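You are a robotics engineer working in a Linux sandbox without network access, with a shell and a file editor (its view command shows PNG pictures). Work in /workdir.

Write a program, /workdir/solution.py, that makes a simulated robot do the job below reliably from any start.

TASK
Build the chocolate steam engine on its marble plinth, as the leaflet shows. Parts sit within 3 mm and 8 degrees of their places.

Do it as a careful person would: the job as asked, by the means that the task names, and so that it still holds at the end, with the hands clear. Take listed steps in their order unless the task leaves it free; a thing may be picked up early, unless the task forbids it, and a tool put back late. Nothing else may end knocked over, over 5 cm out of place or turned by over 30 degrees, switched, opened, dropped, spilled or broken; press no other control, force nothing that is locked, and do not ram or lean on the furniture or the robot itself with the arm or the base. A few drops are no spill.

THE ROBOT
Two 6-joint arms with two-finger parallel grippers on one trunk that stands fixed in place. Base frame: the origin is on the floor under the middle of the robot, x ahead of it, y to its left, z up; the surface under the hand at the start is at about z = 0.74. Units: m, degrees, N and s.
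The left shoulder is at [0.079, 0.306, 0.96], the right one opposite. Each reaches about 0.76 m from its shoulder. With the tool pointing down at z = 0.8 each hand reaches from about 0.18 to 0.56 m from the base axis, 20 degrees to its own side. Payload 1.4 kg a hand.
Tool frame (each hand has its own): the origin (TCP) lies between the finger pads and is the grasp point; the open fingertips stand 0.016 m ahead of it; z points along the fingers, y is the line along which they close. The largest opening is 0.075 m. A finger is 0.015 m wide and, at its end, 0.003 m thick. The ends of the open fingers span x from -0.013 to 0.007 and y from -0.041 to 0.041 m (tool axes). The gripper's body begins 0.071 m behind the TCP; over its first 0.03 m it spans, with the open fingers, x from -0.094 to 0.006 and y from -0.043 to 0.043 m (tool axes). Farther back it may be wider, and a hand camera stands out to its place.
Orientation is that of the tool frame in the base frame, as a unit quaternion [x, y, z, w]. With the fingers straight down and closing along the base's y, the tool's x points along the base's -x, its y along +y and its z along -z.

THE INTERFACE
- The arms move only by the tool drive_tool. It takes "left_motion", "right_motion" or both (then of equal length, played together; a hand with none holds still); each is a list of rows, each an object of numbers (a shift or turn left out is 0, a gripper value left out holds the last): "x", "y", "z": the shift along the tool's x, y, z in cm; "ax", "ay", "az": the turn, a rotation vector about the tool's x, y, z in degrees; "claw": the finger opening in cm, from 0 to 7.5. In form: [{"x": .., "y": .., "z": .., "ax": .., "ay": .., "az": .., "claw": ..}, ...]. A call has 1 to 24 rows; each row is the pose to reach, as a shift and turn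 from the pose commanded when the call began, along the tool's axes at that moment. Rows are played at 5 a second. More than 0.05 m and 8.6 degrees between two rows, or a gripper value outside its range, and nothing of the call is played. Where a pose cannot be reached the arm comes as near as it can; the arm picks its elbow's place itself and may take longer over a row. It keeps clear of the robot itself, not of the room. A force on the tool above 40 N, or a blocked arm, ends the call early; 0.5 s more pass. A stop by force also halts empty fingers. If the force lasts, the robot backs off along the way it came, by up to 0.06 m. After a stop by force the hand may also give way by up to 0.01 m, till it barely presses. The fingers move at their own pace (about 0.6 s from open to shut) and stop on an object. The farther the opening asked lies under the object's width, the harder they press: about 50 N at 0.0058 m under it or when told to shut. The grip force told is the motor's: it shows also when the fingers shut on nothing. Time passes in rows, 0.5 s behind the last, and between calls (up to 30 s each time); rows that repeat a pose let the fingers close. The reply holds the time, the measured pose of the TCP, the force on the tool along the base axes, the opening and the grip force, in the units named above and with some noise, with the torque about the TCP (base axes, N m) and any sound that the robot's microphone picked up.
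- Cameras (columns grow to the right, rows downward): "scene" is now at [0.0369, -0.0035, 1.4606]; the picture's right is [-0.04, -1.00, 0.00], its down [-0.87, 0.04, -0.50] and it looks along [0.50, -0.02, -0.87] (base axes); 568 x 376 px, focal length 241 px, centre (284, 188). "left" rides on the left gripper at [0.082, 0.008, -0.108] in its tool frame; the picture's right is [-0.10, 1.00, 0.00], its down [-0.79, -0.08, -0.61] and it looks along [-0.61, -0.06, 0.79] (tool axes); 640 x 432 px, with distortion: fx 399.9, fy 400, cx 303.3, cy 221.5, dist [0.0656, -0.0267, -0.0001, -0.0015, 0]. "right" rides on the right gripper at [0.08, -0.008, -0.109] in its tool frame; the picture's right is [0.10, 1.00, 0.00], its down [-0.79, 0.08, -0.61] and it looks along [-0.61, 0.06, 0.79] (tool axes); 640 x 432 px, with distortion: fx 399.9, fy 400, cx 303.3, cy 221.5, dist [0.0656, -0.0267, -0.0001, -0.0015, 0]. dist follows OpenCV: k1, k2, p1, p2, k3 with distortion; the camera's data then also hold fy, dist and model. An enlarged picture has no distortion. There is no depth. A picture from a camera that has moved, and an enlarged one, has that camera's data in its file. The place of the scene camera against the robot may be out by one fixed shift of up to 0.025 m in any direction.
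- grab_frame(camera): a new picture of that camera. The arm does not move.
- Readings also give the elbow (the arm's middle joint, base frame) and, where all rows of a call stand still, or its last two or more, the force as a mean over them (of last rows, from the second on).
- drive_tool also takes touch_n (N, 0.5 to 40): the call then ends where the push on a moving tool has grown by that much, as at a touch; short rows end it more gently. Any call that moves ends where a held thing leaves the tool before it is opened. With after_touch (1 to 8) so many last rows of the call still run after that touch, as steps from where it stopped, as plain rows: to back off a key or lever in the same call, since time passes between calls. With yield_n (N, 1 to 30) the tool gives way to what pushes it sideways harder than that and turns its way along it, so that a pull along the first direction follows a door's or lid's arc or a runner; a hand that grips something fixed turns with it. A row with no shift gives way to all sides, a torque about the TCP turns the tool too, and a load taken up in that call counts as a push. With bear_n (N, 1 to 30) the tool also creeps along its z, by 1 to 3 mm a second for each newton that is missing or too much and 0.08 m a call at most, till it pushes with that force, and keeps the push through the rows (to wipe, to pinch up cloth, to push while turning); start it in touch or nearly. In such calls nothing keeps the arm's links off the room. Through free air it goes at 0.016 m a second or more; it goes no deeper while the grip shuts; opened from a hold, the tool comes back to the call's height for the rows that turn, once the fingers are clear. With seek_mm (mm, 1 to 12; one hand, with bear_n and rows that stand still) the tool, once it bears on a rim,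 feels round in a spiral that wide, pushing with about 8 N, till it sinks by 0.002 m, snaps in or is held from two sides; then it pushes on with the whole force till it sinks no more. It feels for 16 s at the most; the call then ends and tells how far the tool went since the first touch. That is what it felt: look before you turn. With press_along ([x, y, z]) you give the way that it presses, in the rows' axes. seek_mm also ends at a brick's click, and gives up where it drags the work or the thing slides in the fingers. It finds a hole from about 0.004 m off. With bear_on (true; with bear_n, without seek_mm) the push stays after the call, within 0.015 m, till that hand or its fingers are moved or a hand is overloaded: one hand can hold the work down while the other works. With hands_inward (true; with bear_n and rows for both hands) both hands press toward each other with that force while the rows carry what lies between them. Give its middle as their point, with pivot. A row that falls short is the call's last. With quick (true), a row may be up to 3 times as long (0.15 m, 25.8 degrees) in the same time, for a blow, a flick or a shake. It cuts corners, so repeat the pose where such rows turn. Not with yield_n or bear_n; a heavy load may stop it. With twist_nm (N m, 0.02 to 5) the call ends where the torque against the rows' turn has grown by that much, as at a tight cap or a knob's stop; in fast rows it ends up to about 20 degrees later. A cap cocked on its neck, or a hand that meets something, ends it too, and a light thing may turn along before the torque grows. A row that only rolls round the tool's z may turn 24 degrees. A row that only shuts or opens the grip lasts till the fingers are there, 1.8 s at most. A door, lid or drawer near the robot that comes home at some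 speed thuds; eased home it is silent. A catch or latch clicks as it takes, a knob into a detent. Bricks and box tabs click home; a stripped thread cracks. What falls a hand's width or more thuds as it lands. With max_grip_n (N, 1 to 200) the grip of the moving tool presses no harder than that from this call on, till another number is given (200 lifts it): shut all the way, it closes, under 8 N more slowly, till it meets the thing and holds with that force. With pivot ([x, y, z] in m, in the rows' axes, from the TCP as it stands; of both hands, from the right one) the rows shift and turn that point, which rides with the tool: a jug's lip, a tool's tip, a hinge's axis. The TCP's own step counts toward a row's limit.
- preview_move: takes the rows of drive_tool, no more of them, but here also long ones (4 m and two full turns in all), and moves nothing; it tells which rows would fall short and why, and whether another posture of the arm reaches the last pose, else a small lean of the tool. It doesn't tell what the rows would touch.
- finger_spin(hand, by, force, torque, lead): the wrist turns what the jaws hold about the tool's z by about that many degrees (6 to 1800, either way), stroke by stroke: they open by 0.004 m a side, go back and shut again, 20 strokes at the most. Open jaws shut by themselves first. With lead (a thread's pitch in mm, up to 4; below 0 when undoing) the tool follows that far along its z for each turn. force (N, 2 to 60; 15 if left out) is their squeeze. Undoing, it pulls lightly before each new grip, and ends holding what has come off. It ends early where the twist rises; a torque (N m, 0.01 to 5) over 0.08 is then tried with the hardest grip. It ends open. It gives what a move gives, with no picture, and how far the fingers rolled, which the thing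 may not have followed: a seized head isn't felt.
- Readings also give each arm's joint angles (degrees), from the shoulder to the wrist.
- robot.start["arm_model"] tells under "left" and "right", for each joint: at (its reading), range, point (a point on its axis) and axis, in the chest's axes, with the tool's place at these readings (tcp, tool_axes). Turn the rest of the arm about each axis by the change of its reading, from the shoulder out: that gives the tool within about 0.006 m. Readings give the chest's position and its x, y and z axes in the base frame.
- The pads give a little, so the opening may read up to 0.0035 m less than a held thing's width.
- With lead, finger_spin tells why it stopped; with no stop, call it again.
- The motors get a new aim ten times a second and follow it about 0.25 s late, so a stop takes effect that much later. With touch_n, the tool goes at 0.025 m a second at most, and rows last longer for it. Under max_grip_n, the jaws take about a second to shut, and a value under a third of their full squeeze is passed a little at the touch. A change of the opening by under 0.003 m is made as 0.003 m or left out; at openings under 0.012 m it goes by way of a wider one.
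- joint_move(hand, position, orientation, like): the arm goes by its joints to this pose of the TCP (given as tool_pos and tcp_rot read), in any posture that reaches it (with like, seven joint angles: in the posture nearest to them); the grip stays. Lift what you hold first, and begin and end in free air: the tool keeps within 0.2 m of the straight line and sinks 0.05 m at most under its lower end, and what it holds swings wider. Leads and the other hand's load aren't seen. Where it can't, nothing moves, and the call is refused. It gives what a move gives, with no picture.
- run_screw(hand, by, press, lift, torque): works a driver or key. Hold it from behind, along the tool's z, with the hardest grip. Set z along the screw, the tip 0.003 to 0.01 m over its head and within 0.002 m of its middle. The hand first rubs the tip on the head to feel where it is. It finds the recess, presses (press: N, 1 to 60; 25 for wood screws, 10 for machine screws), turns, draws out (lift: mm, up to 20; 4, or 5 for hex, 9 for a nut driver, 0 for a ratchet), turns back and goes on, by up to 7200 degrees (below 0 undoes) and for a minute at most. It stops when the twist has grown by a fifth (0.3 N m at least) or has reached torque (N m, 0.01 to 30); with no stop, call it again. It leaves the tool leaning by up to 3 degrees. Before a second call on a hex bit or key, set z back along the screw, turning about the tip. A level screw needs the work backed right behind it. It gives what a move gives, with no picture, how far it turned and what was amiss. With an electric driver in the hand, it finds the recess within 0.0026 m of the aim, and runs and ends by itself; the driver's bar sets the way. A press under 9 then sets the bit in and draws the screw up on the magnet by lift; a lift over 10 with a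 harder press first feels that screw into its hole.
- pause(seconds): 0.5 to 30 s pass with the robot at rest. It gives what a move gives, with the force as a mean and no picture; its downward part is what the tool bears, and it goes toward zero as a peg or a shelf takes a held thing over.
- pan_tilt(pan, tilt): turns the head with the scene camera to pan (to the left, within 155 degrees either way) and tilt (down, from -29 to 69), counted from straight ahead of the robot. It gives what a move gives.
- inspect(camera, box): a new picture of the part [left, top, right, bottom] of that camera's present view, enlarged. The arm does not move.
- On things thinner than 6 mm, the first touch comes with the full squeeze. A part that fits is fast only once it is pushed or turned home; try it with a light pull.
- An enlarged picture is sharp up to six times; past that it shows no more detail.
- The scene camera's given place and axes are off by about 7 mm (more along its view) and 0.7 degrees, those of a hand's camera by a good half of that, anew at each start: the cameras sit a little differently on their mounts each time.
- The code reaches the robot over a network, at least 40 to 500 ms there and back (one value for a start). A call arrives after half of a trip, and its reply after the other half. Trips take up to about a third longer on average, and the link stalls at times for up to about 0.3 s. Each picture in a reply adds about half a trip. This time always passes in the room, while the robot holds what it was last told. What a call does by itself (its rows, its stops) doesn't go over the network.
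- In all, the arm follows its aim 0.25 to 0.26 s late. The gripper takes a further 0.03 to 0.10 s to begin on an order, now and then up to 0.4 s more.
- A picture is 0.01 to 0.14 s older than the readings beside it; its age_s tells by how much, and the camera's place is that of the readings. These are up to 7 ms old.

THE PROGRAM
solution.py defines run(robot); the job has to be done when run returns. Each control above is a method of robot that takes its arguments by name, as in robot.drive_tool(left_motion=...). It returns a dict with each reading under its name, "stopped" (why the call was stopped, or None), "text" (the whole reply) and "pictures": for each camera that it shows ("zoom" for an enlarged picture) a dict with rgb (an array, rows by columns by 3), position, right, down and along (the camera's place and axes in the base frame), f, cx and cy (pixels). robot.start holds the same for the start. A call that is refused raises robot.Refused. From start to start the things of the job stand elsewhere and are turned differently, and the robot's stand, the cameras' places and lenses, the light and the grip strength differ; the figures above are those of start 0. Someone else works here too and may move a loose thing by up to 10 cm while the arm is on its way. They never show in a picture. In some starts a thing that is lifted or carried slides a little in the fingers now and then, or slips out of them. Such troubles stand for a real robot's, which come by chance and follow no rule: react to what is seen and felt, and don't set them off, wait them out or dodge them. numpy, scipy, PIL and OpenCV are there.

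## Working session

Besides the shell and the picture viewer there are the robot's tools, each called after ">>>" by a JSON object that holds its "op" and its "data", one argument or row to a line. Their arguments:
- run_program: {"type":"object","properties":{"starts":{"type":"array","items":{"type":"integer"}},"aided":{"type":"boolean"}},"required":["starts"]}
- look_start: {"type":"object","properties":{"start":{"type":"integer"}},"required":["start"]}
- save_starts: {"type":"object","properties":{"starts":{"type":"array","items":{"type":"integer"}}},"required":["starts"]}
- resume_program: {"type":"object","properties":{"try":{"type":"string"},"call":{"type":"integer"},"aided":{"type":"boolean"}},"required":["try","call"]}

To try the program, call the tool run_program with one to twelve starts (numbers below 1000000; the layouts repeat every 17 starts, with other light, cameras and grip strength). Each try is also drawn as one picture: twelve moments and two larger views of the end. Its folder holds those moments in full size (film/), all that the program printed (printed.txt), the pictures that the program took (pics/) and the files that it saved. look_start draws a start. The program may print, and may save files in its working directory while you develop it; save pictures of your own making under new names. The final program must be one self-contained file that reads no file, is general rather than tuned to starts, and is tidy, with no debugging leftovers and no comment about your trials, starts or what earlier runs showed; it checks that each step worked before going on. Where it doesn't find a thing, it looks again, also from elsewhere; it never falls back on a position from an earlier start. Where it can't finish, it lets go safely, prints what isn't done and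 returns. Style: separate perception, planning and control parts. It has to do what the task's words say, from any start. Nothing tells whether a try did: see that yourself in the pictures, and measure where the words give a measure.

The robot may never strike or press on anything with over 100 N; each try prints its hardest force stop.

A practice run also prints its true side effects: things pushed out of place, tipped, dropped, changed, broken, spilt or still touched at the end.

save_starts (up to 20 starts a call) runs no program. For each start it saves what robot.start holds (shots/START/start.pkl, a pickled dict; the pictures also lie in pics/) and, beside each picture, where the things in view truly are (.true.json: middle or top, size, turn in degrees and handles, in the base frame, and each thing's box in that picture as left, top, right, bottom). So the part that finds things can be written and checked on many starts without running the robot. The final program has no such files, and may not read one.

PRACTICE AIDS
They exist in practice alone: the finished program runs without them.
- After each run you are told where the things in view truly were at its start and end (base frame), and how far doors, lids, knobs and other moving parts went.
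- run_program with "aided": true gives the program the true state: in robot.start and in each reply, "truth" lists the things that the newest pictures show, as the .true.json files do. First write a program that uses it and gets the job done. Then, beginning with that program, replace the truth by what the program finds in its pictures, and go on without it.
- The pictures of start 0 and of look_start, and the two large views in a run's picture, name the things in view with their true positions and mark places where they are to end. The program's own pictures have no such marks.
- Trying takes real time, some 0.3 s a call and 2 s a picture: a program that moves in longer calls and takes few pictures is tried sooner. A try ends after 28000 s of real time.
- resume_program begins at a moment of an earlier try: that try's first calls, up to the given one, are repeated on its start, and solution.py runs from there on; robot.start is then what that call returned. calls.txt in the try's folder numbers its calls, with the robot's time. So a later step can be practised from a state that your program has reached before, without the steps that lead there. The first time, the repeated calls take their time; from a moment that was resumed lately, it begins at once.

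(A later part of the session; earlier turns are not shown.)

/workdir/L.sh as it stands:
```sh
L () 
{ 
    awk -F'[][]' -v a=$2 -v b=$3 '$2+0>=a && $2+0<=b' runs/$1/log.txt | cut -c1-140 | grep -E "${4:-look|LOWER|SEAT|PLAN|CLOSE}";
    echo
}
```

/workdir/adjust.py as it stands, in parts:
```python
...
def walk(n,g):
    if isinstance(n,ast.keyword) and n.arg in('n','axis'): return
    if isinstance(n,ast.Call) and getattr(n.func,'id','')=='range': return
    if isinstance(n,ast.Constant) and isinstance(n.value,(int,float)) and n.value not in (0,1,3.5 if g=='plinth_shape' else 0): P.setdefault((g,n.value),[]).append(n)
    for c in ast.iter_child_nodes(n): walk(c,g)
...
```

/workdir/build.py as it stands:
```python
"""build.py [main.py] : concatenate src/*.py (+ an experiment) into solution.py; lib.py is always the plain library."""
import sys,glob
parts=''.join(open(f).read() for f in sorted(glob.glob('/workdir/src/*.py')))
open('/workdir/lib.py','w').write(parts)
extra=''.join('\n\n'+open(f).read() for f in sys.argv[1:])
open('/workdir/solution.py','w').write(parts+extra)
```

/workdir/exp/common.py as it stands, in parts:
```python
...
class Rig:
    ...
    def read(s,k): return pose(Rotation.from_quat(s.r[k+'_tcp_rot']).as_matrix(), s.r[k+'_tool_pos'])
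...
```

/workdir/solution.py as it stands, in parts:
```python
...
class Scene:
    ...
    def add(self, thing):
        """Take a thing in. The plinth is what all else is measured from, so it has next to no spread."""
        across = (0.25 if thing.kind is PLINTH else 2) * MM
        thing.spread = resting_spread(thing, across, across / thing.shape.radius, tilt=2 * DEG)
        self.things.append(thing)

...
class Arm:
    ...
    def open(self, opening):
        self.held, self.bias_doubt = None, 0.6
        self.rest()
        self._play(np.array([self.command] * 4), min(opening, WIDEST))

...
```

```bash
cd /workdir; grep -n -i "truffle\|bunker" src/40_catalogue.py; grep -n "^def bunker" -A14 src/40_catalogue.py;  grep -n "^def truffle" -A10 src/40_catalogue.py; grep -n "^class Seat" -A42 src/40_catalogue.py; grep -h "TRUE truffle" runs/04[0-7]_*/log.txt | grep -B1 "LEFT" | awk '/HELD/{h=$0} /LEFT/&&h{print h " => " $0; h=""}' | sed 's/\[ *[0-9]*\] //g; s/TRUE truffle //g' | cut -c1-150
```

```text
73:def bunker_shape():
184:BUNKER = Kind("bunker", bunker_shape(), TWICE, [-Z, Z, X, Y], box_pinches(32.1, 53.1, [(12, 0), (18, 0.3)]), 12, 0.2)
196:TRUFFLE = round_kind("truffle", [[(0, 8.3), (2, 9.9), (15.5, 9.9), (21, 7.6), (22.7, 5.5), (24, 2.4)]], DARK, [-Z, X],
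224:         [Seat(BUNKER, FOOTPLATE, (83.1, 0, 8.9), 6.5), Seat(CAB, FOOTPLATE, (43, 0, 8.9), 6.5)],
227:         [Seat(TRUFFLE, BUNKER, (0, 12.3 * s, 13), 11, (3, 6, 9, 12, 15), (3, 1.2, 0.3), steep=0.8) for s in BOTH],
73:def bunker_shape():
74-    return Shape(walls(32.1, 53.1, 3.25, (0, 24), MILK) + [block(span(0, 31), span(0, 52), (7, 13), MILK),
75-                                                             block(span(0, 31), span(0, 2.4), (13, 19.4), MILK)])
76-
77-
78-def roof_shape():
79-    arch = [(-27, 5.8), (27, 5.8), (27, 11), (15.3, 15.8), (0, 17.9), (-15.3, 15.8), (-27, 11)]
80-    return Shape([prism(arch, span(0, 48), 0, CREAM), block(span(0, 33), span(0, 38.8), (0, 5.8), CREAM)])
81-
82-
83-def leaflet_shape():
84-    return Shape([prism([(0, 0), (267, 154), (267, 157), (0, 3)], span(0, 432), 1, WHITE)])
85-
86-
87-def turns_about(axis, count):
204:class Seat:
205-    """Where a part goes on its carrier, and how far above that it first meets what guides it.
206-
207-    slides are heights from which it may go home by itself where the fingers have no room; play is its room along each
208-    axis; tight is an axis along which the fingers should centre it; steep is the sine of the least angle at which the
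209-    hand camera should look down on it.
210-    """
211-    kind: Kind
212-    carrier: Kind
213-    place: tuple
214-    entry: float
215-    slides: tuple = ()
216-    play: tuple = CLOSE_PLAY
217-    tight: tuple = (0, 0, 0)
218-    steep: float = 0.55
219-
220-
221-STEPS = [[Seat(WHEELSET, PLINTH, (x, 0, 42), 20, tight=(0, 1, 0)) for x in AXLES],
222-         [Seat(FOOTPLATE, PLINTH, (-4.1, 0, 61), 8)],
223-         [Seat(BOILER, FOOTPLATE, (-29.85, 0, 8.9), 6.5)],
224-         [Seat(BUNKER, FOOTPLATE, (83.1, 0, 8.9), 6.5), Seat(CAB, FOOTPLATE, (43, 0, 8.9), 6.5)],
225-         [Seat(LAMP, FOOTPLATE, (-89.6, 0, 8.9), 9.1, (4, 7))]
226-         + [Seat(kind, BOILER, (x, 0, 48), 9, (5,)) for kind, x in zip((FUNNEL, STEAM_DOME, SAND_DOME), BOILER_PEGS)],
227-         [Seat(TRUFFLE, BUNKER, (0, 12.3 * s, 13), 11, (3, 6, 9, 12, 15), (3, 1.2, 0.3), steep=0.8) for s in BOTH],
228-         [Seat(ROOF, CAB, (0, 0, 50.2), 6)]]
229-SEATS = [seat for step in STEPS for seat in step]
230-FIXTURES = [PLINTH, LEAFLET, BOARD, BOARD]
231-PARTS = sorted((seat.kind for seat in SEATS), key=lambda kind: -kind.shape.radius)
232-
233-
234-@dataclass(eq=False)
235-class Thing(Body):
236-    """A body of a known kind; seat is where it sits on the engine, if it does."""
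237-    kind: Kind = None
238-    seat: Seat = None
239-
240-    def at(self, T, spread=None):
241-        return Thing(T, self.shape, spread, self.kind)
242-
243-
244-# Sections of a finger across the tool's z: z, least and greatest x, inner and outer face from the pad
245-FINGER = np.array([(16, -1, 4.4, 0, 2.9), (13, -6.9, 6, 0, 2.7), (0, -18.3, 6, 0, 5), (-10, -26.4, 6, 0.4, 6.7),
246-                   (-16, -31.4, 6, 0.7, 8.4), (-22, -36.1, 6, 0.9, 11.1), (-35, -52.4, 6, 2.8, 16.5),
HELD [-2.1 -0.4 1.9] t1 believed [-1.5 0.9 2.1] => LEFT [-3.1 -0.6 0.1] t0 believed [-2. -0.3 -0.1]
HELD [-1.8 -0.9 8.] t2 believed [0.1 -0.2 5.4] => LEFT [1.2 -0.7 -0.] t0 believed [2.2 -0.3 0.2]
HELD [-2.2 -1.3 7.] t9 believed [0.8 -0.7 5.3] => LEFT [-2.4 -1.3 -0.] t0 believed [-2.4 -0.9 -0.]
HELD [1.1 0.7 6.1] t2 believed [0.7 0.5 3.] => LEFT [1.6 -1.4 0.] t0 believed [1.4 -1.2 0.2]
HELD [0.6 0.8 4.9] t1 believed [2.1 0.4 4.5] => LEFT [0.4 0.8 -0.1] t0 believed [0.9 0.5 -0.]
HELD [-1.7 1.2 6.9] t4 believed [-1.4 0.9 3.5] => LEFT [-1.7 -0.9 -0.1] t0 believed [-1.5 -0.8 -0.1]
HELD [2.6 -2.3 2.] t1 believed [2.3 -1.5 1.5] => LEFT [2.6 -1.3 -0.] t0 believed [2.3 -0.6 -0.]
HELD [-2. 0.7 5.] t1 believed [-1.2 1.2 5.] => LEFT [-1.9 0.7 -0.] t0 believed [-2.9 1.1 0.3]
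HELD [-1.9 1.3 5.] t1 believed [-1.9 1.6 6.6] => LEFT [-2. 1.2 -0.1] t0 believed [-0.1 0.8 -0.3]
HELD [-0.3 -0.3 11.1] t3 believed [-0.2 -0.5 5.5] => LEFT [1.4 -6.1 1.] t64 believed [3.3 -1.5 3.4]
HELD [-2.8 -6.9 2.] t38 believed [-0.2 -0.7 12.9] => LEFT [-2.9 -6.8 1.9] t38 believed [-1.3 -3.9 7.1]
HELD [-0.4 -1.8 5.] t2 believed [0.1 -1.1 5.8] => LEFT [-1.5 -1.9 0.1] t0 believed [-1.3 -1.2 0.1]
HELD [0.1 -1.2 9.] t3 believed [-0.5 -0.6 9.] => LEFT [-2.1 -1.5 -0.] t0 believed [-1.1 -0.3 -0.]
HELD [-1.9 -0.1 7.1] t0 believed [-1.2 -0.2 5.3] => LEFT [-1. -1.2 0.] t0 believed [-0.7 -1.2 0.]
HELD [-0.1 -0.8 4.] t1 believed [-0.4 -0.8 3.6] => LEFT [-0. 0.2 -0.1] t0 believed [-0.4 0.8 -0.]
HELD [-1.3 -1.3 5.9] t3 believed [-1.5 -0.8 5.8] => LEFT [-2.4 -0.3 -0.1] t0 believed [-0.7 0.7 -0.3]
HELD [0.2 0.5 4.2] t0 believed [-1.1 0.1 6.3] => LEFT [0.3 0.4 0.1] t0 believed [-0.6 0.4 0.1]
HELD [0.1 0.2 2.9] t10 believed [-0.8 -1.3 2.4] => LEFT [-0.9 -0.3 -0.] t0 believed [-0.8 0.6 0.]
HELD [0.3 1.1 11.] t1 believed [0.5 0.2 9.7] => LEFT [-0.3 2. -0.] t0 believed [0.5 0.3 -0.]
HELD [0.3 0.2 2.] t5 believed [-0.2 -0.2 2.6] => LEFT [-0.2 -1.2 -0.] t0 believed [-0.4 -1.2 0.]
HELD [-1.5 1.2 7.] t3 believed [-1.8 -0. 6.4] => LEFT [-0.6 1.6 -0.] t0 believed [-0.8 1.2 -0.1]
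HELD [-1.8 1.6 1.] t1 believed [-0.7 2. 0.5] => LEFT [-1.2 2.1 0.] t0 believed [-1.4 0.8 -0.]
HELD [1.2 1.3 7.9] t1 believed [0.5 0.6 9.2] => LEFT [1. 1.3 -0.1] t0 believed [2. 1. 0.]
HELD [0.7 0.9 7.] t4 believed [0.4 0.3 8.5] => LEFT [-0.2 0.7 0.] t0 believed [0.6 -0. 0.]
HELD [0. 0.8 5.9] t1 believed [-1. 1.4 6.] => LEFT [0. 0.9 -0.1] t0 believed [0. 1.2 0.1]
HELD [-1.1 0.2 3.1] t2 believed [-0.3 0.2 2.7] => LEFT [-0.4 -0.7 0.] t0 believed [0.8 -0.3 0.]
HELD [-1.1 -1.3 5.9] t1 believed [0.4 -0.6 5.4] => LEFT [-0.2 -0.2 -0.1] t0 believed [-0. -0.4 0.]
HELD [-0.9 1.2 7.] t0 believed [-0.4 -0.4 5.3] => LEFT [0.1 1.3 -0.] t0 believed [0.2 1. 0.]
HELD [-1.2 1.2 7.] t1 believed [-1.7 0.9 7.7] => LEFT [0.7 1.3 0.] t0 believed [0.6 0.7 0.1]
HELD [-1.6 -0.2 6.9] t3 believed [-1. 0.2 6.] => LEFT [-0.6 -0.2 -0.1] t0 believed [-0.1 0.2 -0.]
HELD [0.4 -1.2 6.9] t0 believed [-0. -1.4 6.7] => LEFT [0.3 -1.2 -0.] t0 believed [-0.2 -0.8 0.]
HELD [1.7 1.1 4.] t1 believed [0.2 0.5 5.7] => LEFT [0.7 1.2 0.1] t0 believed [0.7 0.5 -0.]
HELD [-0.3 0.2 3.9] t0 believed [-0. 1. 4.1] => LEFT [0.7 -1.7 -0.1] t0 believed [0.2 -0.9 -0.]
HELD [-0.6 -1.4 6.] t1 believed [-0.5 0. 7.3] => LEFT [0.4 -0.3 -0.] t0 believed [0.2 -0.2 -0.]
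HELD [1.1 0. 6.1] t3 believed [0.4 -0. 5.8] => LEFT [3.6 -0.9 0.] t0 believed [2.3 -0.6 0.1]
HELD [-0.6 -1.2 -0.1] t1 believed [-0.4 -0.2 0.5] => LEFT [-1. -0.2 -0.] t0 believed [-1. -0.9 0.]
```

```bash
cd /workdir; python3 build.py; awk 'length>120' solution.py; wc solution.py; cat > tmp/t.py <<'E'
import ast,re,collections,tokenize,io
s=open('solution.py').read(); t=ast.parse(s)
uses=collections.Counter()
for n in ast.walk(t):
    if isinstance(n,ast.Name) and isinstance(n.ctx,ast.Load): uses[n.id]+=1
    if isinstance(n,ast.Attribute) and isinstance(n.ctx,ast.Load): uses[n.attr]+=1
defs=set()
for n in ast.walk(t):
    if isinstance(n,(ast.FunctionDef,ast.ClassDef)): defs.add(n.name)
    if isinstance(n,ast.Name) and isinstance(n.ctx,ast.Store): defs.add(n.id)
    if isinstance(n,ast.Attribute) and isinstance(n.ctx,ast.Store): defs.add(n.attr)
    if isinstance(n,(ast.Import,ast.ImportFrom)): defs|={(a.asname or a.name).split('.')[0] for a in n.names}
print('unused',[d for d in sorted(defs) if not uses[d] and not d.startswith('__')])
for f in ast.walk(t):
    if isinstance(f,ast.FunctionDef):
        loads={n.id for n in ast.walk(f) if isinstance(n,ast.Name) and isinstance(n.ctx,ast.Load)}
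        st={n.id for n in ast.walk(f) if isinstance(n,ast.Name) and isinstance(n.ctx,ast.Store)}|{a.arg for a in f.args.args}
        u=[x for x in st-loads if x not in('_','self')]
        if u: print(f.name,u)
print([x.string for x in tokenize.generate_tokens(io.StringIO(s).readline) if x.type==tokenize.COMMENT and '====' not in x.string])
print(re.findall(r'.*(?:open\(|pickle|truth|start \d|trial|earlier run).*',s))
E
python3 -c "exec(open('tmp/t.py').read())"; head -30 solution.py
```

```text
  3079  19500 158346 solution.py
unused ['_']
['# Geometry', '# Arm kinematics', '# base yaw, shoulder, elbow, wrist pitch, wrist yaw, roll', "# any straighter, and the joints' friction reads as a large force", '# how the joints turn as a nearly straight arm bends', '# Solid models: unions of convex pieces', '# Catalogue: the parts, where the leaflet puts them, and the hand', "# (lengths in mm; x runs from the engine's front to its rear, z is up)", "# Sections of a finger across the tool's z: z, least and greatest x, inner and outer face from the pad", '# Perception: pictures and their colours', '# For each material from TABLE to GREY: mean, standard deviation and correlations of its colour', '# features (log red/green, log blue/green, log brightness), counted from those of the lit table top', '# Perception: fitting poses to the edges in a picture', '# Perception: finding things that lie on the table', "# ahead, and to either side; what shows beyond that isn't on the table", "# Perception: keeping track of the things and of the arms' true poses", '# Planning: grasps, and chains of them from where a part lies to its seat', '# where the pads press, in mm ahead of the TCP, and the cost', '# Planning: free ways for an arm, and places to look from', '# Planning: sliding things to where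 the arms can work on them', '# Control: the head and the arms', '# The job: watching', '# The job: building', '# the latter two come from fits and plans that have nothing to go on', '# ---- sliding things', '# ---- taking a part', '# ---- leaving a part', '# ---- the whole job']
['        trials = sorted((self._slid(rest, spot, 0.4) for rest in self.rests), key=lambda t: -t[0])', '        trials = sorted((self._slid(rest, pixel, 0.15) for _, rest, pixel in trials[:6 * most]), key=lambda t: -t[0])', '        for score, rest, pixel in trials:', '            if fresh and score > 0.5 * trials[0][0] > 0 and (len(guesses) < most or upright):', '    def open(self, opening):', '            arm.open(WIDEST)', '            arm.open(transfer.grasp.opening)', '                arm.open(transfer.grasp.opening)', '        arm.open(WIDEST)', '            arm.open(transfer.grasp.opening)', '        arm.open(opening)']
"""Builds the chocolate steam engine on its marble plinth.

Perception fits solid models of the parts to the edges in the cameras' pictures, and learns the arms' errors from the
hand cameras. Planning picks arm, grasp and free ways, with regrasps on the table where one carry won't do. Control
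moves the arms to true poses. The job puts the parts on in the leaflet's order, and checks each of them.
"""
import contextlib
import functools
import itertools
from dataclasses import dataclass, field, replace

import cv2
import numpy as np
from scipy.optimize import least_squares, linprog
from scipy.spatial.transform import Rotation

MM = 1e-3
DEG = np.pi / 180
X, Y, Z = np.eye(3)


# ======================================================================================
# Geometry
# ======================================================================================

def unit(v):
    v = np.asarray(v, float)
    return v / np.maximum(np.linalg.norm(v, axis=-1, keepdims=True), 1e-12)
```

```bash
cd /workdir; sed -i 's/\btrials\b/probes/g' src/54_finding.py; grep -n "probes" src/54_finding.py | cut -c1-140; python3 build.py exp/dbg.py; awk 'length>120' src/*.py
```

```text
157:        probes = sorted((self._slid(rest, spot, 0.4) for rest in self.rests), key=lambda t: -t[0])
158:        probes = sorted((self._slid(rest, pixel, 0.15) for _, rest, pixel in probes[:6 * most]), key=lambda t: -t[0])
160:        for score, rest, pixel in probes:
164:            if fresh and score > 0.5 * probes[0][0] > 0 and (len(guesses) < most or upright):
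```

>>> {"op": "run_program", "data": {
  "starts": [102,103,104,105,106,107,108,109]
}}

```text
start 102: the program ran to its end; ended at 1705 s after 988 calls; force stops 0; side effects: none; picture: runs/048_start102/film.png
truly, at the start (base frame, m): marble track plinth middle [0.492, -0.061, 0.774], turned -99.0 degrees; chocolate wheelset middle [0.56, 0.29, 0.763], turned -113.0 degrees; chocolate wheelset middle [0.287, 0.057, 0.757], turned -167.0 degrees; chocolate wheelset middle [0.332, 0.334, 0.757], turned -22.0 degrees; chocolate footplate middle [0.678, 0.377, 0.755], turned -7.0 degrees; chocolate boiler middle [0.669, 0.073, 0.768], turned 153.0 degrees; chocolate funnel middle [0.646, -0.517, 0.758], turned -164.0 degrees; steam dome middle [0.605, -0.163, 0.751], turned 129.0 degrees; sand dome middle [0.703, -0.018, 0.748], turned -11.0 degrees; chocolate lamp middle [0.379, -0.262, 0.75], turned 96.0 degrees; chocolate cab middle [0.572, -0.379, 0.774], turned 86.0 degrees; cab roof middle [0.675, 0.283, 0.755], turned 143.0 degrees; coal bunker middle [0.513, -0.453, 0.758], turned -93.0 degrees; coal truffle middle [0.346, -0.347, 0.752], turned 6.0 degrees; coal truffle middle [0.464, -0.35, 0.758], turned -68.0 degrees; parts board middle [0.578, 0.271, 0.745], turned -88.0 degrees
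truly, at the end (base frame, m): marble track plinth middle [0.492, -0.061, 0.774], turned -99.0 degrees; chocolate wheelset middle [0.499, -0.006, 0.782], turned 81.0 degrees; chocolate wheelset middle [0.484, -0.116, 0.782], turned -99.0 degrees; chocolate wheelset middle [0.494, -0.053, 0.782], turned 81.0 degrees; chocolate footplate middle [0.492, -0.057, 0.81], turned -98.0 degrees; chocolate boiler middle [0.497, -0.027, 0.838], turned -98.0 degrees; chocolate funnel middle [0.501, 0.005, 0.876], turned -143.0 degrees; steam dome middle [0.498, -0.025, 0.869], turned 173.0 degrees; sand dome middle [0.494, -0.053, 0.866], turned -30.0 degrees; chocolate cab middle [0.486, -0.099, 0.838], turned -98.0 degrees; cab roof middle [0.487, -0.099, 0.869], turned 82.0 degrees; coal bunker middle [0.48, -0.139, 0.822], turned 82.0 degrees; coal truffle middle [0.491, -0.141, 0.835], turned 79.0 degrees; coal truffle middle [0.467, -0.136, 0.835], turned 149.0 degrees
The engine is built.

start 103: the program ran to its end; ended at 1111 s after 853 calls; force stops 0; side effects: none; picture: runs/048_start103/film.png
truly, at the start (base frame, m): marble track plinth middle [0.356, 0.115, 0.774], turned -1.0 degrees; chocolate wheelset middle [0.293, 0.236, 0.757], turned -53.0 degrees; chocolate wheelset middle [0.375, 0.222, 0.757], turned 154.0 degrees; chocolate wheelset middle [0.333, 0.342, 0.757], turned -168.0 degrees; chocolate footplate middle [0.521, 0.305, 0.755], turned 84.0 degrees; chocolate boiler middle [0.754, 0.358, 0.768], turned 57.0 degrees; chocolate funnel middle [0.657, -0.43, 0.758], turned -17.0 degrees; steam dome middle [0.719, -0.282, 0.751], turned 16.0 degrees; sand dome middle [0.611, -0.151, 0.754], turned -103.0 degrees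; chocolate lamp middle [0.314, -0.147, 0.75], turned 13.0 degrees; chocolate cab middle [0.622, 0.036, 0.768], turned 172.0 degrees; cab roof middle [0.548, 0.478, 0.755], turned -106.0 degrees; coal bunker middle [0.402, -0.166, 0.756], turned -61.0 degrees; coal truffle middle [0.535, 0.114, 0.752], turned 116.0 degrees; coal truffle middle [0.36, -0.078, 0.752], turned -12.0 degrees; parts board middle [0.54, -0.231, 0.743], turned -92.0 degrees
truly, at the end (base frame, m): marble track plinth middle [0.356, 0.115, 0.774], turned -1.0 degrees; chocolate wheelset middle [0.347, 0.115, 0.782], turned -1.0 degrees; chocolate wheelset middle [0.301, 0.115, 0.782], turned -1.0 degrees; chocolate wheelset middle [0.412, 0.114, 0.782], turned 179.0 degrees; chocolate footplate middle [0.353, 0.115, 0.81], turned 0.0 degrees; chocolate boiler middle [0.323, 0.115, 0.838], turned 1.0 degrees; chocolate funnel middle [0.291, 0.114, 0.876], turned 44.0 degrees; steam dome middle [0.321, 0.116, 0.869], turned 114.0 degrees; sand dome middle [0.35, 0.116, 0.866], turned -57.0 degrees; chocolate lamp middle [0.263, 0.116, 0.82], turned 58.0 degrees; chocolate cab middle [0.396, 0.114, 0.838], turned 180.0 degrees; cab roof middle [0.396, 0.114, 0.869], turned 180.0 degrees; coal bunker middle [0.436, 0.114, 0.822], turned 0.0 degrees; coal truffle middle [0.435, 0.102, 0.835], turned -2.0 degrees; coal truffle middle [0.435, 0.127, 0.835], turned 15.0 degrees
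The engine is built.

start 104: the program ran to its end; ended at 2882 s after 1575 calls; force stops 0; side effects: loco coal1 broken; picture: runs/048_start104/film.png
truly, at the start (base frame, m): marble track plinth middle [0.478, 0.095, 0.774], turned 92.0 degrees; chocolate wheelset middle [0.498, 0.376, 0.763], turned 31.0 degrees; chocolate wheelset middle [0.596, 0.446, 0.763], turned -179.0 degrees; chocolate wheelset middle [0.345, 0.466, 0.757], turned 163.0 degrees; chocolate footplate middle [0.76, 0.412, 0.754], turned -171.0 degrees; chocolate boiler middle [0.387, 0.284, 0.768], turned 93.0 degrees; chocolate funnel middle [0.531, -0.181, 0.764], turned -173.0 degrees; steam dome middle [0.535, -0.42, 0.751], turned -57.0 degrees; sand dome middle [0.493, -0.07, 0.754], turned 54.0 degrees; chocolate lamp middle [0.515, -0.328, 0.756], turned -120.0 degrees; chocolate cab middle [0.46, -0.153, 0.771], turned 115.0 degrees; cab roof middle [0.638, 0.517, 0.755], turned -94.0 degrees; coal bunker middle [0.753, -0.148, 0.756], turned -117.0 degrees; coal truffle middle [0.769, -0.295, 0.752], turned 161.0 degrees; coal truffle middle [0.646, -0.349, 0.749], turned 176.0 degrees; parts board middle [0.603, 0.398, 0.745], turned -90.0 degrees
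truly, at the end (base frame, m): marble track plinth middle [0.478, 0.095, 0.774], turned 92.0 degrees; chocolate wheelset middle [0.476, 0.152, 0.782], turned 92.0 degrees; chocolate wheelset middle [0.478, 0.086, 0.782], turned 92.0 degrees; chocolate wheelset middle [0.48, 0.04, 0.782], turned 92.0 degrees; chocolate footplate middle [0.479, 0.092, 0.81], turned 92.0 degrees; chocolate boiler middle [0.48, 0.062, 0.838], turned 92.0 degrees; chocolate funnel middle [0.48, 0.03, 0.876], turned 175.0 degrees; steam dome middle [0.48, 0.059, 0.869], turned -165.0 degrees; sand dome middle [0.479, 0.089, 0.866], turned 28.0 degrees; chocolate lamp middle [0.482, 0.003, 0.82], turned 92.0 degrees; chocolate cab middle [0.478, 0.135, 0.838], turned 92.0 degrees; cab roof middle [0.478, 0.135, 0.869], turned -88.0 degrees; coal bunker middle [0.475, 0.174, 0.822], turned -88.0 degrees; coal truffle middle [0.488, 0.175, 0.835], turned 74.0 degrees; coal truffle middle [0.464, 0.171, 0.835], turned 122.0 degrees
Trouble: the fingers have not closed squarely on the bunker.
Trouble: the fingers have not closed squarely on the bunker.
Trouble: the steam dome has slipped out of the fingers.
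Trouble: the left arm doesn't get where it should.
Trouble: the left arm doesn't get where it should.
Trouble: the left arm doesn't get where it should.
Trouble: the truffle has slipped out of the fingers.
Trouble: the truffle has slipped out of the fingers.
The engine is built.

start 105: the program ran to its end; ended at 1874 s after 1092 calls; force stops 0; side effects: loco coal1 broken; picture: runs/048_start105/film.png
truly, at the start (base frame, m): marble track plinth middle [0.401, 0.135, 0.774], turned 7.0 degrees; chocolate wheelset middle [0.489, 0.493, 0.763], turned 154.0 degrees; chocolate wheelset middle [0.485, 0.263, 0.76], turned 144.0 degrees; chocolate wheelset middle [0.684, 0.2, 0.757], turned -56.0 degrees; chocolate footplate middle [0.58, 0.399, 0.755], turned -90.0 degrees; chocolate boiler middle [0.687, 0.098, 0.768], turned 169.0 degrees; chocolate funnel middle [0.353, 0.023, 0.758], turned -106.0 degrees; steam dome middle [0.592, -0.097, 0.757], turned 77.0 degrees; sand dome middle [0.552, -0.016, 0.748], turned -136.0 degrees; chocolate cab middle [0.585, 0.085, 0.768], turned -46.0 degrees; cab roof middle [0.52, 0.577, 0.749], turned 123.0 degrees; coal bunker middle [0.492, -0.089, 0.756], turned -171.0 degrees; coal truffle middle [0.508, 0.018, 0.752], turned 10.0 degrees; coal truffle middle [0.555, -0.184, 0.758], turned -164.0 degrees; parts board middle [0.574, -0.225, 0.743], turned -78.0 degrees; parts board middle [0.58, 0.395, 0.745], turned -90.0 degrees
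truly, at the end (base frame, m): marble track plinth middle [0.401, 0.135, 0.774], turned 7.0 degrees; chocolate wheelset middle [0.394, 0.134, 0.782], turned -173.0 degrees; chocolate wheelset middle [0.457, 0.142, 0.782], turned -173.0 degrees; chocolate footplate middle [0.397, 0.134, 0.81], turned 8.0 degrees; chocolate boiler middle [0.367, 0.13, 0.838], turned 7.0 degrees; chocolate funnel middle [0.335, 0.125, 0.876], turned -99.0 degrees; steam dome middle [0.365, 0.129, 0.869], turned -137.0 degrees; sand dome middle [0.393, 0.132, 0.866], turned -84.0 degrees; chocolate lamp middle [0.308, 0.122, 0.82], turned -69.0 degrees; chocolate cab middle [0.439, 0.139, 0.838], turned 8.0 degrees; cab roof middle [0.438, 0.138, 0.869], turned 8.0 degrees; coal bunker middle [0.479, 0.144, 0.822], turned -173.0 degrees; coal truffle middle [0.478, 0.155, 0.835], turned -133.0 degrees; coal truffle middle [0.48, 0.132, 0.835], turned -138.0 degrees
Trouble: the footplate has slipped out of the fingers.
Trouble: the fingers have not closed squarely on the truffle.
The engine is built.

start 106: the program ran to its end; ended at 1987 s after 1281 calls; force stops 2, the hardest at 40 N; side effects: none; picture: runs/048_start106/film.png
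truly, at the start (base frame, m): marble track plinth middle [0.641, 0.089, 0.774], turned 89.0 degrees; chocolate wheelset middle [0.499, 0.217, 0.757], turned 42.0 degrees; chocolate wheelset middle [0.537, 0.122, 0.757], turned -152.0 degrees; chocolate wheelset middle [0.328, 0.295, 0.757], turned -167.0 degrees; chocolate footplate middle [0.701, 0.398, 0.755], turned -15.0 degrees; chocolate boiler middle [0.35, 0.119, 0.768], turned -125.0 degrees; chocolate funnel middle [0.466, -0.253, 0.764], turned -95.0 degrees; steam dome middle [0.459, -0.152, 0.757], turned 118.0 degrees; sand dome middle [0.594, -0.092, 0.754], turned 176.0 degrees; chocolate lamp middle [0.418, -0.211, 0.75], turned 103.0 degrees; chocolate cab middle [0.514, -0.348, 0.774], turned 106.0 degrees; cab roof middle [0.66, 0.521, 0.755], turned 147.0 degrees; coal bunker middle [0.739, -0.251, 0.755], turned 114.0 degrees; coal truffle middle [0.499, 0.178, 0.752], turned -170.0 degrees; coal truffle middle [0.549, -0.253, 0.758], turned 42.0 degrees; parts board middle [0.591, 0.405, 0.745], turned -87.0 degrees
truly, at the end (base frame, m): marble track plinth middle [0.62, 0.068, 0.774], turned 64.0 degrees; chocolate wheelset middle [0.644, 0.119, 0.782], turned 64.0 degrees; chocolate wheelset middle [0.596, 0.018, 0.782], turned -115.0 degrees; chocolate wheelset middle [0.616, 0.061, 0.782], turned -115.0 degrees; chocolate footplate middle [0.618, 0.064, 0.81], turned 64.0 degrees; chocolate boiler middle [0.605, 0.038, 0.838], turned 64.0 degrees; chocolate funnel middle [0.591, 0.008, 0.876], turned -76.0 degrees; steam dome middle [0.604, 0.036, 0.869], turned 131.0 degrees; sand dome middle [0.617, 0.062, 0.866], turned 151.0 degrees; chocolate cab middle [0.637, 0.102, 0.838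], turned -116.0 degrees; cab roof middle [0.638, 0.101, 0.869], turned 63.0 degrees; coal bunker middle [0.654, 0.139, 0.822], turned -116.0 degrees; coal truffle middle [0.664, 0.134, 0.835], turned -86.0 degrees; coal truffle middle [0.643, 0.143, 0.835], turned -21.0 degrees
Trouble: the left arm was stopped: stopped in row 4 (left hand): the force on the tool passed its limit at 40 N (the readings are from after the stop); the commanded pose is now the measured one.
Trouble: the left arm was stopped: stopped in row 4 (left hand): the force on the tool changed by as much as was asked; the commanded pose now lies on the row's line, as far along as the tool got.
Trouble: the left arm was stopped: stopped in row 6 (left hand): the force on the tool passed its limit at 40 N (the readings are from after the stop); the commanded pose is now the measured one.
The engine is built.

start 107: the program ran to its end; ended at 5847 s after 3764 calls; force stops 0; side effects: none; picture: runs/048_start107/film.png
truly, at the start (base frame, m): marble track plinth middle [0.497, -0.054, 0.774], turned -92.0 degrees; chocolate wheelset middle [0.337, 0.015, 0.757], turned -161.0 degrees; chocolate wheelset middle [0.417, 0.128, 0.76], turned -81.0 degrees; chocolate wheelset middle [0.36, 0.334, 0.763], turned -173.0 degrees; chocolate footplate middle [0.607, 0.436, 0.754], turned -8.0 degrees; chocolate boiler middle [0.639, 0.309, 0.772], turned 146.0 degrees; chocolate funnel middle [0.401, -0.391, 0.764], turned 41.0 degrees; steam dome middle [0.385, -0.052, 0.751], turned 143.0 degrees; sand dome middle [0.459, -0.256, 0.754], turned 17.0 degrees; chocolate lamp middle [0.528, -0.268, 0.756], turned -126.0 degrees; chocolate cab middle [0.637, -0.141, 0.768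], turned -92.0 degrees; cab roof middle [0.613, 0.044, 0.749], turned -8.0 degrees; coal bunker middle [0.596, -0.353, 0.758], turned 33.0 degrees; coal truffle middle [0.54, -0.471, 0.758], turned -77.0 degrees; coal truffle middle [0.549, -0.525, 0.758], turned 173.0 degrees; parts board middle [0.469, -0.381, 0.743], turned -108.0 degrees
truly, at the end (base frame, m): marble track plinth middle [0.497, -0.054, 0.774], turned -92.0 degrees; chocolate wheelset middle [0.495, -0.11, 0.782], turned -92.0 degrees; chocolate wheelset middle [0.499, 0.001, 0.782], turned -93.0 degrees; chocolate wheelset middle [0.498, -0.047, 0.782], turned 87.0 degrees; chocolate footplate middle [0.497, -0.049, 0.81], turned -92.0 degrees; chocolate boiler middle [0.498, -0.019, 0.838], turned -92.0 degrees; chocolate funnel middle [0.499, 0.013, 0.876], turned 39.0 degrees; steam dome middle [0.499, -0.017, 0.869], turned -114.0 degrees; sand dome middle [0.497, -0.046, 0.866], turned 45.0 degrees; chocolate lamp middle [0.5, 0.039, 0.82], turned 83.0 degrees; chocolate cab middle [0.496, -0.092, 0.838], turned -92.0 degrees; cab roof middle [0.496, -0.091, 0.869], turned 88.0 degrees; coal bunker middle [0.493, -0.132, 0.822], turned 88.0 degrees; coal truffle middle [0.481, -0.13, 0.835], turned 118.0 degrees; coal truffle middle [0.506, -0.132, 0.835], turned -9.0 degrees
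Trouble: the roof has slipped out of the fingers.
Trouble: the cab doesn't sit in its place.
Trouble: the cab is nowhere to be seen.
Trouble: the cab is nowhere to be seen.
Trouble: the cab is nowhere to be seen.
Trouble: the cab is nowhere to be seen.
Trouble: the cab is nowhere to be seen.
Trouble: the cab is nowhere to be seen.
Trouble: the cab is nowhere to be seen.
Trouble: the cab is nowhere to be seen.
Trouble: the cab is nowhere to be seen.
Trouble: the cab is nowhere to be seen.
Trouble: the cab is nowhere to be seen.
Trouble: the cab is nowhere to be seen.
Trouble: the cab is nowhere to be seen.
Trouble: the cab is nowhere to be seen.
Trouble: the cab is nowhere to be seen.
Trouble: the cab is nowhere to be seen.
Trouble: the cab is nowhere to be seen.
Trouble: the cab is nowhere to be seen.
Trouble: the cab is nowhere to be seen.
Trouble: the cab is nowhere to be seen.
Trouble: the cab is nowhere to be seen.
Trouble: the cab is nowhere to be seen.
Not in place: cab, roof.

start 108: the program ran to its end; ended at 1505 s after 962 calls; force stops 0; side effects: none; picture: runs/048_start108/film.png
truly, at the start (base frame, m): marble track plinth middle [0.472, 0.061, 0.774], turned -6.0 degrees; chocolate wheelset middle [0.294, 0.486, 0.757], turned -156.0 degrees; chocolate wheelset middle [0.483, 0.19, 0.76], turned -170.0 degrees; chocolate wheelset middle [0.355, 0.205, 0.757], turned 105.0 degrees; chocolate footplate middle [0.53, 0.349, 0.755], turned -90.0 degrees; chocolate boiler middle [0.388, 0.337, 0.772], turned 110.0 degrees; chocolate funnel middle [0.623, -0.223, 0.764], turned -159.0 degrees; steam dome middle [0.427, -0.407, 0.751], turned 54.0 degrees; sand dome middle [0.448, -0.354, 0.749], turned -169.0 degrees;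 chocolate lamp middle [0.415, -0.209, 0.756], turned 80.0 degrees; chocolate cab middle [0.549, -0.047, 0.773], turned -76.0 degrees; cab roof middle [0.717, 0.47, 0.749], turned -118.0 degrees; coal bunker middle [0.491, -0.258, 0.758], turned -164.0 degrees; coal truffle middle [0.521, -0.125, 0.758], turned -60.0 degrees; coal truffle middle [0.535, -0.376, 0.752], turned -14.0 degrees; parts board middle [0.539, -0.193, 0.743], turned -85.0 degrees
truly, at the end (base frame, m): marble track plinth middle [0.472, 0.061, 0.774], turned -6.0 degrees; chocolate wheelset middle [0.528, 0.056, 0.782], turned 173.0 degrees; chocolate wheelset middle [0.417, 0.066, 0.782], turned 174.0 degrees; chocolate wheelset middle [0.464, 0.062, 0.782], turned 174.0 degrees; chocolate footplate middle [0.467, 0.062, 0.81], turned -6.0 degrees; chocolate boiler middle [0.436, 0.064, 0.838], turned -6.0 degrees; chocolate funnel middle [0.404, 0.068, 0.876], turned -119.0 degrees; steam dome middle [0.434, 0.065, 0.869], turned 107.0 degrees; sand dome middle [0.463, 0.061, 0.866], turned -21.0 degrees; chocolate lamp middle [0.379, 0.07, 0.82], turned 178.0 degrees; chocolate cab middle [0.509, 0.058, 0.838], turned 174.0 degrees; cab roof middle [0.51, 0.058, 0.869], turned 175.0 degrees; coal bunker middle [0.55, 0.054, 0.822], turned -6.0 degrees; coal truffle middle [0.55, 0.068, 0.835], turned -80.0 degrees; coal truffle middle [0.548, 0.042, 0.835], turned 176.0 degrees
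Trouble: the left arm was stopped: stopped in row 1 (left hand): the held thing left the tool; the commanded pose is now the measured one.
The engine is built.

start 109: the program ran to its end; ended at 3966 s after 2559 calls; force stops 0; side effects: loco boiler is still touched; picture: runs/048_start109/film.png
truly, at the start (base frame, m): marble track plinth middle [0.517, 0.033, 0.774], turned -7.0 degrees; chocolate wheelset middle [0.489, 0.54, 0.757], turned -34.0 degrees; chocolate wheelset middle [0.532, 0.151, 0.757], turned -87.0 degrees; chocolate wheelset middle [0.424, 0.432, 0.757], turned -156.0 degrees; chocolate footplate middle [0.392, 0.241, 0.749], turned -121.0 degrees; chocolate boiler middle [0.777, 0.425, 0.773], turned -116.0 degrees; chocolate funnel middle [0.589, -0.346, 0.764], turned -7.0 degrees; steam dome middle [0.654, -0.309, 0.757], turned 105.0 degrees; sand dome middle [0.512, -0.076, 0.748], turned -89.0 degrees; chocolate lamp middle [0.452, -0.104, 0.75], turned 73.0 degrees; chocolate cab middle [0.723, 0.035, 0.768], turned 22.0 degrees; cab roof middle [0.745, 0.307, 0.755], turned -16.0 degrees; coal bunker middle [0.496, -0.254, 0.758], turned 71.0 degrees; coal truffle middle [0.779, -0.38, 0.752], turned -91.0 degrees; coal truffle middle [0.511, -0.18, 0.758], turned 157.0 degrees; parts board middle [0.641, 0.342, 0.745], turned -91.0 degrees
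truly, at the end (base frame, m): marble track plinth middle [0.487, 0.029, 0.774], turned 14.0 degrees; chocolate wheelset middle [0.54, 0.043, 0.782], turned 13.0 degrees; chocolate wheelset middle [0.432, 0.016, 0.782], turned 14.0 degrees; chocolate wheelset middle [0.479, 0.028, 0.782], turned -166.0 degrees; chocolate footplate middle [0.483, 0.028, 0.81], turned 14.0 degrees; chocolate boiler middle [0.089, -0.08, 0.159], turned -162.0 degrees; chocolate funnel middle [0.589, -0.346, 0.764], turned -7.0 degrees; steam dome middle [0.654, -0.309, 0.757], turned 105.0 degrees; sand dome middle [0.512, -0.076, 0.748], turned -89.0 degrees; chocolate cab middle [0.723, 0.035, 0.768], turned 22.0 degrees; cab roof middle [0.745, 0.307, 0.755], turned -16.0 degrees; coal bunker middle [0.496, -0.254, 0.758], turned 71.0 degrees; coal truffle middle [0.779, -0.38, 0.752], turned -91.0 degrees; coal truffle middle [0.511, -0.18, 0.758], turned 157.0 degrees
Trouble: the wheelset has slipped out of the fingers.
Trouble: the boiler has slipped out of the fingers.
Trouble: the boiler is nowhere to be seen.
Trouble: the boiler is nowhere to be seen.
Trouble: the boiler is nowhere to be seen.
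Trouble: the boiler is nowhere to be seen.
Trouble: the boiler is nowhere to be seen.
Trouble: the boiler is nowhere to be seen.
Trouble: the boiler is nowhere to be seen.
Trouble: the boiler is nowhere to be seen.
Trouble: the boiler is nowhere to be seen.
Trouble: the boiler is nowhere to be seen.
Trouble: the boiler is nowhere to be seen.
Trouble: the boiler is nowhere to be seen.
Trouble: the boiler is nowhere to be seen.
Trouble: the boiler is nowhere to be seen.
Trouble: the boiler is nowhere to be seen.
Trouble: the boiler is nowhere to be seen.
Trouble: the boiler is nowhere to be seen.
Trouble: the boiler is nowhere to be seen.
Trouble: the boiler is nowhere to be seen.
Trouble: the boiler is nowhere to be seen.
Trouble: the boiler is nowhere to be seen.
Trouble: the boiler is nowhere to be seen.
Not in place: boiler, bunker, cab, lamp, funnel, steam dome, sand dome, truffle, truffle, roof.
```

```bash
cd /workdir; . ./L.sh; for s in 104 105; do echo == $s; grep -n "PLAN truffle\|FROM\|GAPCH\|TROUBLE\|STOP\|STROKE\|SOUND" runs/048_start$s/log.txt -A0 | grep -v "^--" | cut -d: -f2- | cut -c1-150 | awk '/truffle/{on=1} on' | head -60;  grep -A1 "FROM" runs/048_start$s/log.txt | grep CLOSE; done
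```

```text
== 104
[ 937] PLAN truffle (660,-330,750) 89^ yaw-94 -> r cost 32.0/4 w20 seat12 (456,181,846) 69v yaw-178 from (654,-347,762) 28v yaw87 3s
[ 957] FROM gap 33.3
[ 961] GAPCHANGE drive_tool 18.9 0.3 0.0
[ 961] STOP stopped in row 7 (right hand): the held thing left the tool; the commanded pose is now the measured one []
[ 961] TROUBLE the truffle has slipped out of the fingers
[ 972] PLAN truffle (664,-330,750) 90v yaw87 -> r cost 30.5/5 w20 seat12 (456,181,847) 66v yaw-177 from (658,-348,760) 32v yaw76 3s
[ 984] FROM gap 36.4
[ 988] GAPCHANGE drive_tool 20.6 15.0 5.8
[ 988] TROUBLE the truffle has slipped out of the fingers
[1028] PLAN truffle (783,-286,740) 2^ yaw-0 -> r cost 23.5/15 w20 table (287,8,762) 48v yaw-120 from (775,-284,761) 56v yaw123 9s
[1046] PLAN truffle (781,-283,740) 2^ yaw-0 -> r cost 22.8/14 w20 table (287,348,760) 54v yaw-105 from (771,-282,761) 54v yaw136 9s
[1046] STROKE truffle (781,-283,740) 2^ yaw-0 r 714 (774,-281,775) 50v yaw-89 tip [4. 0.1 13.6] q [6.6 81.6 37.8 11.3 -7.1 -88.5] pull [-21.6 -39.5 0.
[1074] PLAN truffle (758,-309,740) 2^ yaw0 -> r cost 14.2/2 w20 table (288,179,758) 51v yaw-105 from (751,-308,758) 51v yaw-178 9s
[1096] FROM gap 30.4
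[1103] PLAN truffle in hand -> r cost 11.9/0 w20 table (286,8,756) 49v yaw-120 11s
[1123] PLAN truffle (291,15,739) 7^ yaw60 -> l cost 3.2/1 w20 seat12 (469,182,854) 0v yaw-117 from (293,18,764) 7v yaw30 2s
[1142] FROM gap 29.7
[1149] PLAN truffle in hand -> l cost 0.6/0 w20 seat11 (493,182,854) 1v yaw-117 0s
[1197] PLAN truffle (791,-300,755) 68v yaw-75 -> None 1s
[1202] PLAN truffle (797,-324,748) 89^ yaw14 -> None 1s
[1202] STROKE truffle (797,-324,748) 89^ yaw14 r 727 (787,-310,768) 55v yaw-91 tip [4.6 -0.1 11.6] q [4.2 85.7 34.6 5.6 -7.2 -88.7] pull [-35. -28.3 0
[1228] PLAN truffle (792,-327,749) 90v yaw10 -> None 1s
[1232] PLAN truffle (795,-325,748) 88^ yaw18 -> None 1s
[1232] STROKE truffle (795,-325,748) 88^ yaw18 r 725 (785,-311,769) 55v yaw-91 tip [4.8 -0.1 11.6] q [4.1 84.4 37.1 4.4 -7.3 -88.8] pull [-35. -28.3 0
[1259] PLAN truffle (794,-327,749) 89^ yaw12 -> None 1s
[1263] PLAN truffle (795,-325,748) 88^ yaw18 -> None 1s
[1263] STROKE truffle (795,-325,748) 88^ yaw18 r 725 (785,-312,769) 55v yaw-91 tip [4.8 -0.1 11.6] q [4.1 84.6 36.9 4.4 -7.3 -88.8] pull [-35. -28.3 0
[1288] PLAN truffle (800,-325,748) 90^ yaw13 -> None 1s
[1296] PLAN truffle (797,-328,749) 89^ yaw16 -> None 1s
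[1296] STROKE truffle (797,-328,749) 89^ yaw16 r 727 (786,-314,770) 55v yaw-91 tip [4.8 -0.1 11.6] q [3.9 85.1 35.5 5.2 -7.2 -88.8] pull [-42.6 -14.5 
[1322] PLAN truffle (796,-329,748) 89^ yaw15 -> None 1s
[1326] PLAN truffle (796,-329,748) 90^ yaw10 -> None 1s
[1326] STROKE truffle (796,-329,748) 90^ yaw10 r 727 (787,-315,768) 55v yaw-91 tip [4.6 -0.1 11.6] q [3.8 85.6 35. 5.3 -7.2 -88.8] pull [-42.6 -14.4 0
[1356] PLAN truffle (776,-331,749) 90^ yaw12 -> r cost 52.0/15 w24 table (412,-156,763) 6v yaw-150 from (764,-320,758) 52v yaw-153 3s
[1364] PLAN truffle (777,-331,748) 90^ yaw13 -> r cost 53.5/17 w24 table (411,-156,763) 3v yaw-150 from (765,-322,757) 53v yaw-151 3s
[1384] PLAN truffle (777,-332,749) 89^ yaw17 -> r cost 51.7/15 w24 table (412,-156,763) 6v yaw-150 from (764,-321,758) 52v yaw-150 3s
[1403] FROM gap 37.4
[1410] PLAN truffle in hand -> r cost 33.3/0 w26 table (414,-154,762) 6v yaw-145 2s
[1429] PLAN truffle (418,-166,747) 87^ yaw-157 -> l cost 7.6/2 w20 seat12 (466,191,853) 45v yaw-72 from (407,-145,758) 42v yaw118 1s
[1446] FROM gap 30.4
[1453] PLAN truffle in hand -> l cost 3.9/0 w20 seat12 (465,191,853) 46v yaw-71 0s
[ 960] CLOSE gap 18.9 F 3.1 moved [-1. -1.4 0.4]
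[ 987] CLOSE gap 20.6 F 0.8 moved [-1.1 0. 0.4]
[1099] CLOSE gap 18.2 F 3.4 moved [0.7 0.5 0.4]
[1145] CLOSE gap 18.5 F 2.6 moved [1.1 0.6 -0.1]
[1406] CLOSE gap 24.8 F 1.6 moved [-0.3 -0.1 -0.]
[1449] CLOSE gap 15.7 F 2.8 moved [-0.4 1.4 -0.]
== 105
[ 754] PLAN truffle (518,21,740) 3^ yaw-0 -> l cost 3.4/1 w20 seat12 (488,163,854) 15v yaw-113 from (516,19,765) 18v yaw29 1s
[ 769] FROM gap 30.0
[ 776] PLAN truffle in hand -> l cost 3.3/0 w20 seat12 (488,162,851) 15v yaw-113 0s
[ 818] PLAN truffle (565,-182,745) 1^ yaw-0 -> r cost 8.4/0 w20 table (409,16,760) 0v yaw120 from (565,-184,765) 1v yaw-75 3s
[ 835] FROM gap 30.5
[ 842] PLAN truffle in hand -> r cost 7.7/0 w20 table (408,17,758) 1v yaw120 2s
[ 862] PLAN truffle (406,13,739) 1^ yaw-165 -> l cost 4.0/1 w20 seat11 (491,136,854) 1v yaw142 from (405,13,764) 1v yaw30 1s
[ 877] FROM gap 30.0
[ 882] TROUBLE the fingers have not closed squarely on the truffle
[ 893] PLAN truffle (404,12,740) 0^ yaw-165 -> l cost 3.6/1 w20 seat11 (491,136,854) 1v yaw142 from (403,11,765) 0v yaw60 1s
[ 917] FROM gap 30.7
[ 924] PLAN truffle in hand -> l cost 3.6/0 w20 seat11 (490,136,854) 1v yaw-113 0s
[ 977] FROM gap 30.2
[ 772] CLOSE gap 18.0 F 4.1 moved [0.2 -1.2 1.3]
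[ 838] CLOSE gap 18.2 F 3.7 moved [1.1 4. 2.7]
[ 880] CLOSE gap 14.9 F 5.4 moved [1.4 0.9 -0.7]
[ 920] CLOSE gap 16.3 F 2.5 moved [0.5 -0.5 -0.6]
[ 980] CLOSE gap 18.0 F 3.8 moved [-0.5 0.1 -0.5]
```

```bash
cd /workdir; sed -n 196,198p src/40_catalogue.py; ls exp; for r in runs/0[34]*; do [ -f $r/log.txt ] && grep -A1 "FROM gap" $r/log.txt | awk -v r=${r#runs/} '/FROM/{f=$NF} /CLOSE/{for(i=1;i<=NF;i++) if($i=="gap") printf "%s>%s/%s ", f,$(i+1),$(i+3); n++} END{if(n) print " " r}'; done
```

```text
TRUFFLE = round_kind("truffle", [[(0, 8.3), (2, 9.9), (15.5, 9.9), (21, 7.6), (22.7, 5.5), (24, 2.4)]], DARK, [-Z, X],
                     [(12, 20, 0), (16, 20, 0.3)], (113, 141, 180), grip_n=1, size_doubt=0.6 * MM)

common.py
creep.py
dbg.py
dragtest.py
e1.py
e2.py
e3.py
e4.py
e5.py
e6.py
e7.py
e_knock.py
e_stop.py
few.py
resume.py
30.1>17.9/4.8 30.1>17.9/4.7 29.9>17.3/1.7  040_start25
30.0>17.8/4.9 30.0>18.5/2.3 24.4>18.5/1.1 24.1>15.5/4.5  041_start31
30.2>17.9/4.0 30.4>18.1/3.7 33.1>18.6/2.3 30.1>17.9/5.1  042_start24
30.0>17.8/4.3 30.3>18.5/1.8 30.7>18.1/2.8 30.3>18.1/4.0  042_start31
30.8>18.4/2.8 30.3>18.5/1.7 30.4>18.9/1.2  042_start35
30.0>18.0/5.1 30.0>18.0/4.1 30.8>18.4/3.5 30.8>18.4/2.3 30.4>18.0/3.7 30.0>17.6/3.9  042_start38
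30.2>18.7/2.5 30.6>18.4/2.9 30.6>19.1/1.7 30.2>18.0/4.1  042_start57
30.8>19.1/1.0 30.2>18.5/2.6 30.1>18.0/5.0  042_start60
30.8>16.8/4.9 30.8>18.4/3.1  042_start61
30.8>18.0/2.5 30.8>18.4/2.9  045_start38
30.4>18.0/4.6 30.0>18.0/4.8 30.8>18.0/2.8 30.4>18.8/2.0 30.8>18.0/1.5  046_start38
30.1>18.0/4.1 30.4>17.7/2.1 30.1>18.0/4.7 30.7>18.9/1.6  046_start55
29.9>18.0/4.8 31.0>18.4/2.4 29.9>18.4/1.4 30.2>18.4/0.5  046_start57
30.2>18.0/4.6 29.9>17.6/3.6  046_start62
30.7>18.4/2.4 30.4>18.7/1.9 30.0>17.8/4.6  046_start63
30.4>18.6/1.5 30.7>18.9/1.8 31.0>18.2/1.7  046_start64
29.9>17.9/4.3 30.1>18.2/4.5 29.9>17.7/4.0  046_start71
29.9>18.5/1.7 30.4>18.7/1.4 24.7>18.5/2.9  046_start90
30.1>18.6/1.6 30.1>18.0/4.5  047_start55
30.2>18.5/1.9 30.4>19.0/1.1  048_start102
30.2>18.4/1.8 30.6>18.1/3.0  048_start103
33.3>18.9/3.1 36.4>20.6/0.8 30.4>18.2/3.4 29.7>18.5/2.6 37.4>24.8/1.6 30.4>15.7/2.8  048_start104
30.0>18.0/4.1 30.5>18.2/3.7 30.0>14.9/5.4 30.7>16.3/2.5 30.2>18.0/3.8  048_start105
30.2>18.1/4.1 30.2>18.1/4.4 30.7>18.2/3.3 30.2>18.2/0.9  048_start106
30.6>18.0/3.1 30.1>17.8/4.1 30.8>18.5/2.2  048_start107
30.0>16.6/4.9 30.9>18.3/1.9 30.7>18.9/2.4 30.2>18.1/4.1  048_start108
```

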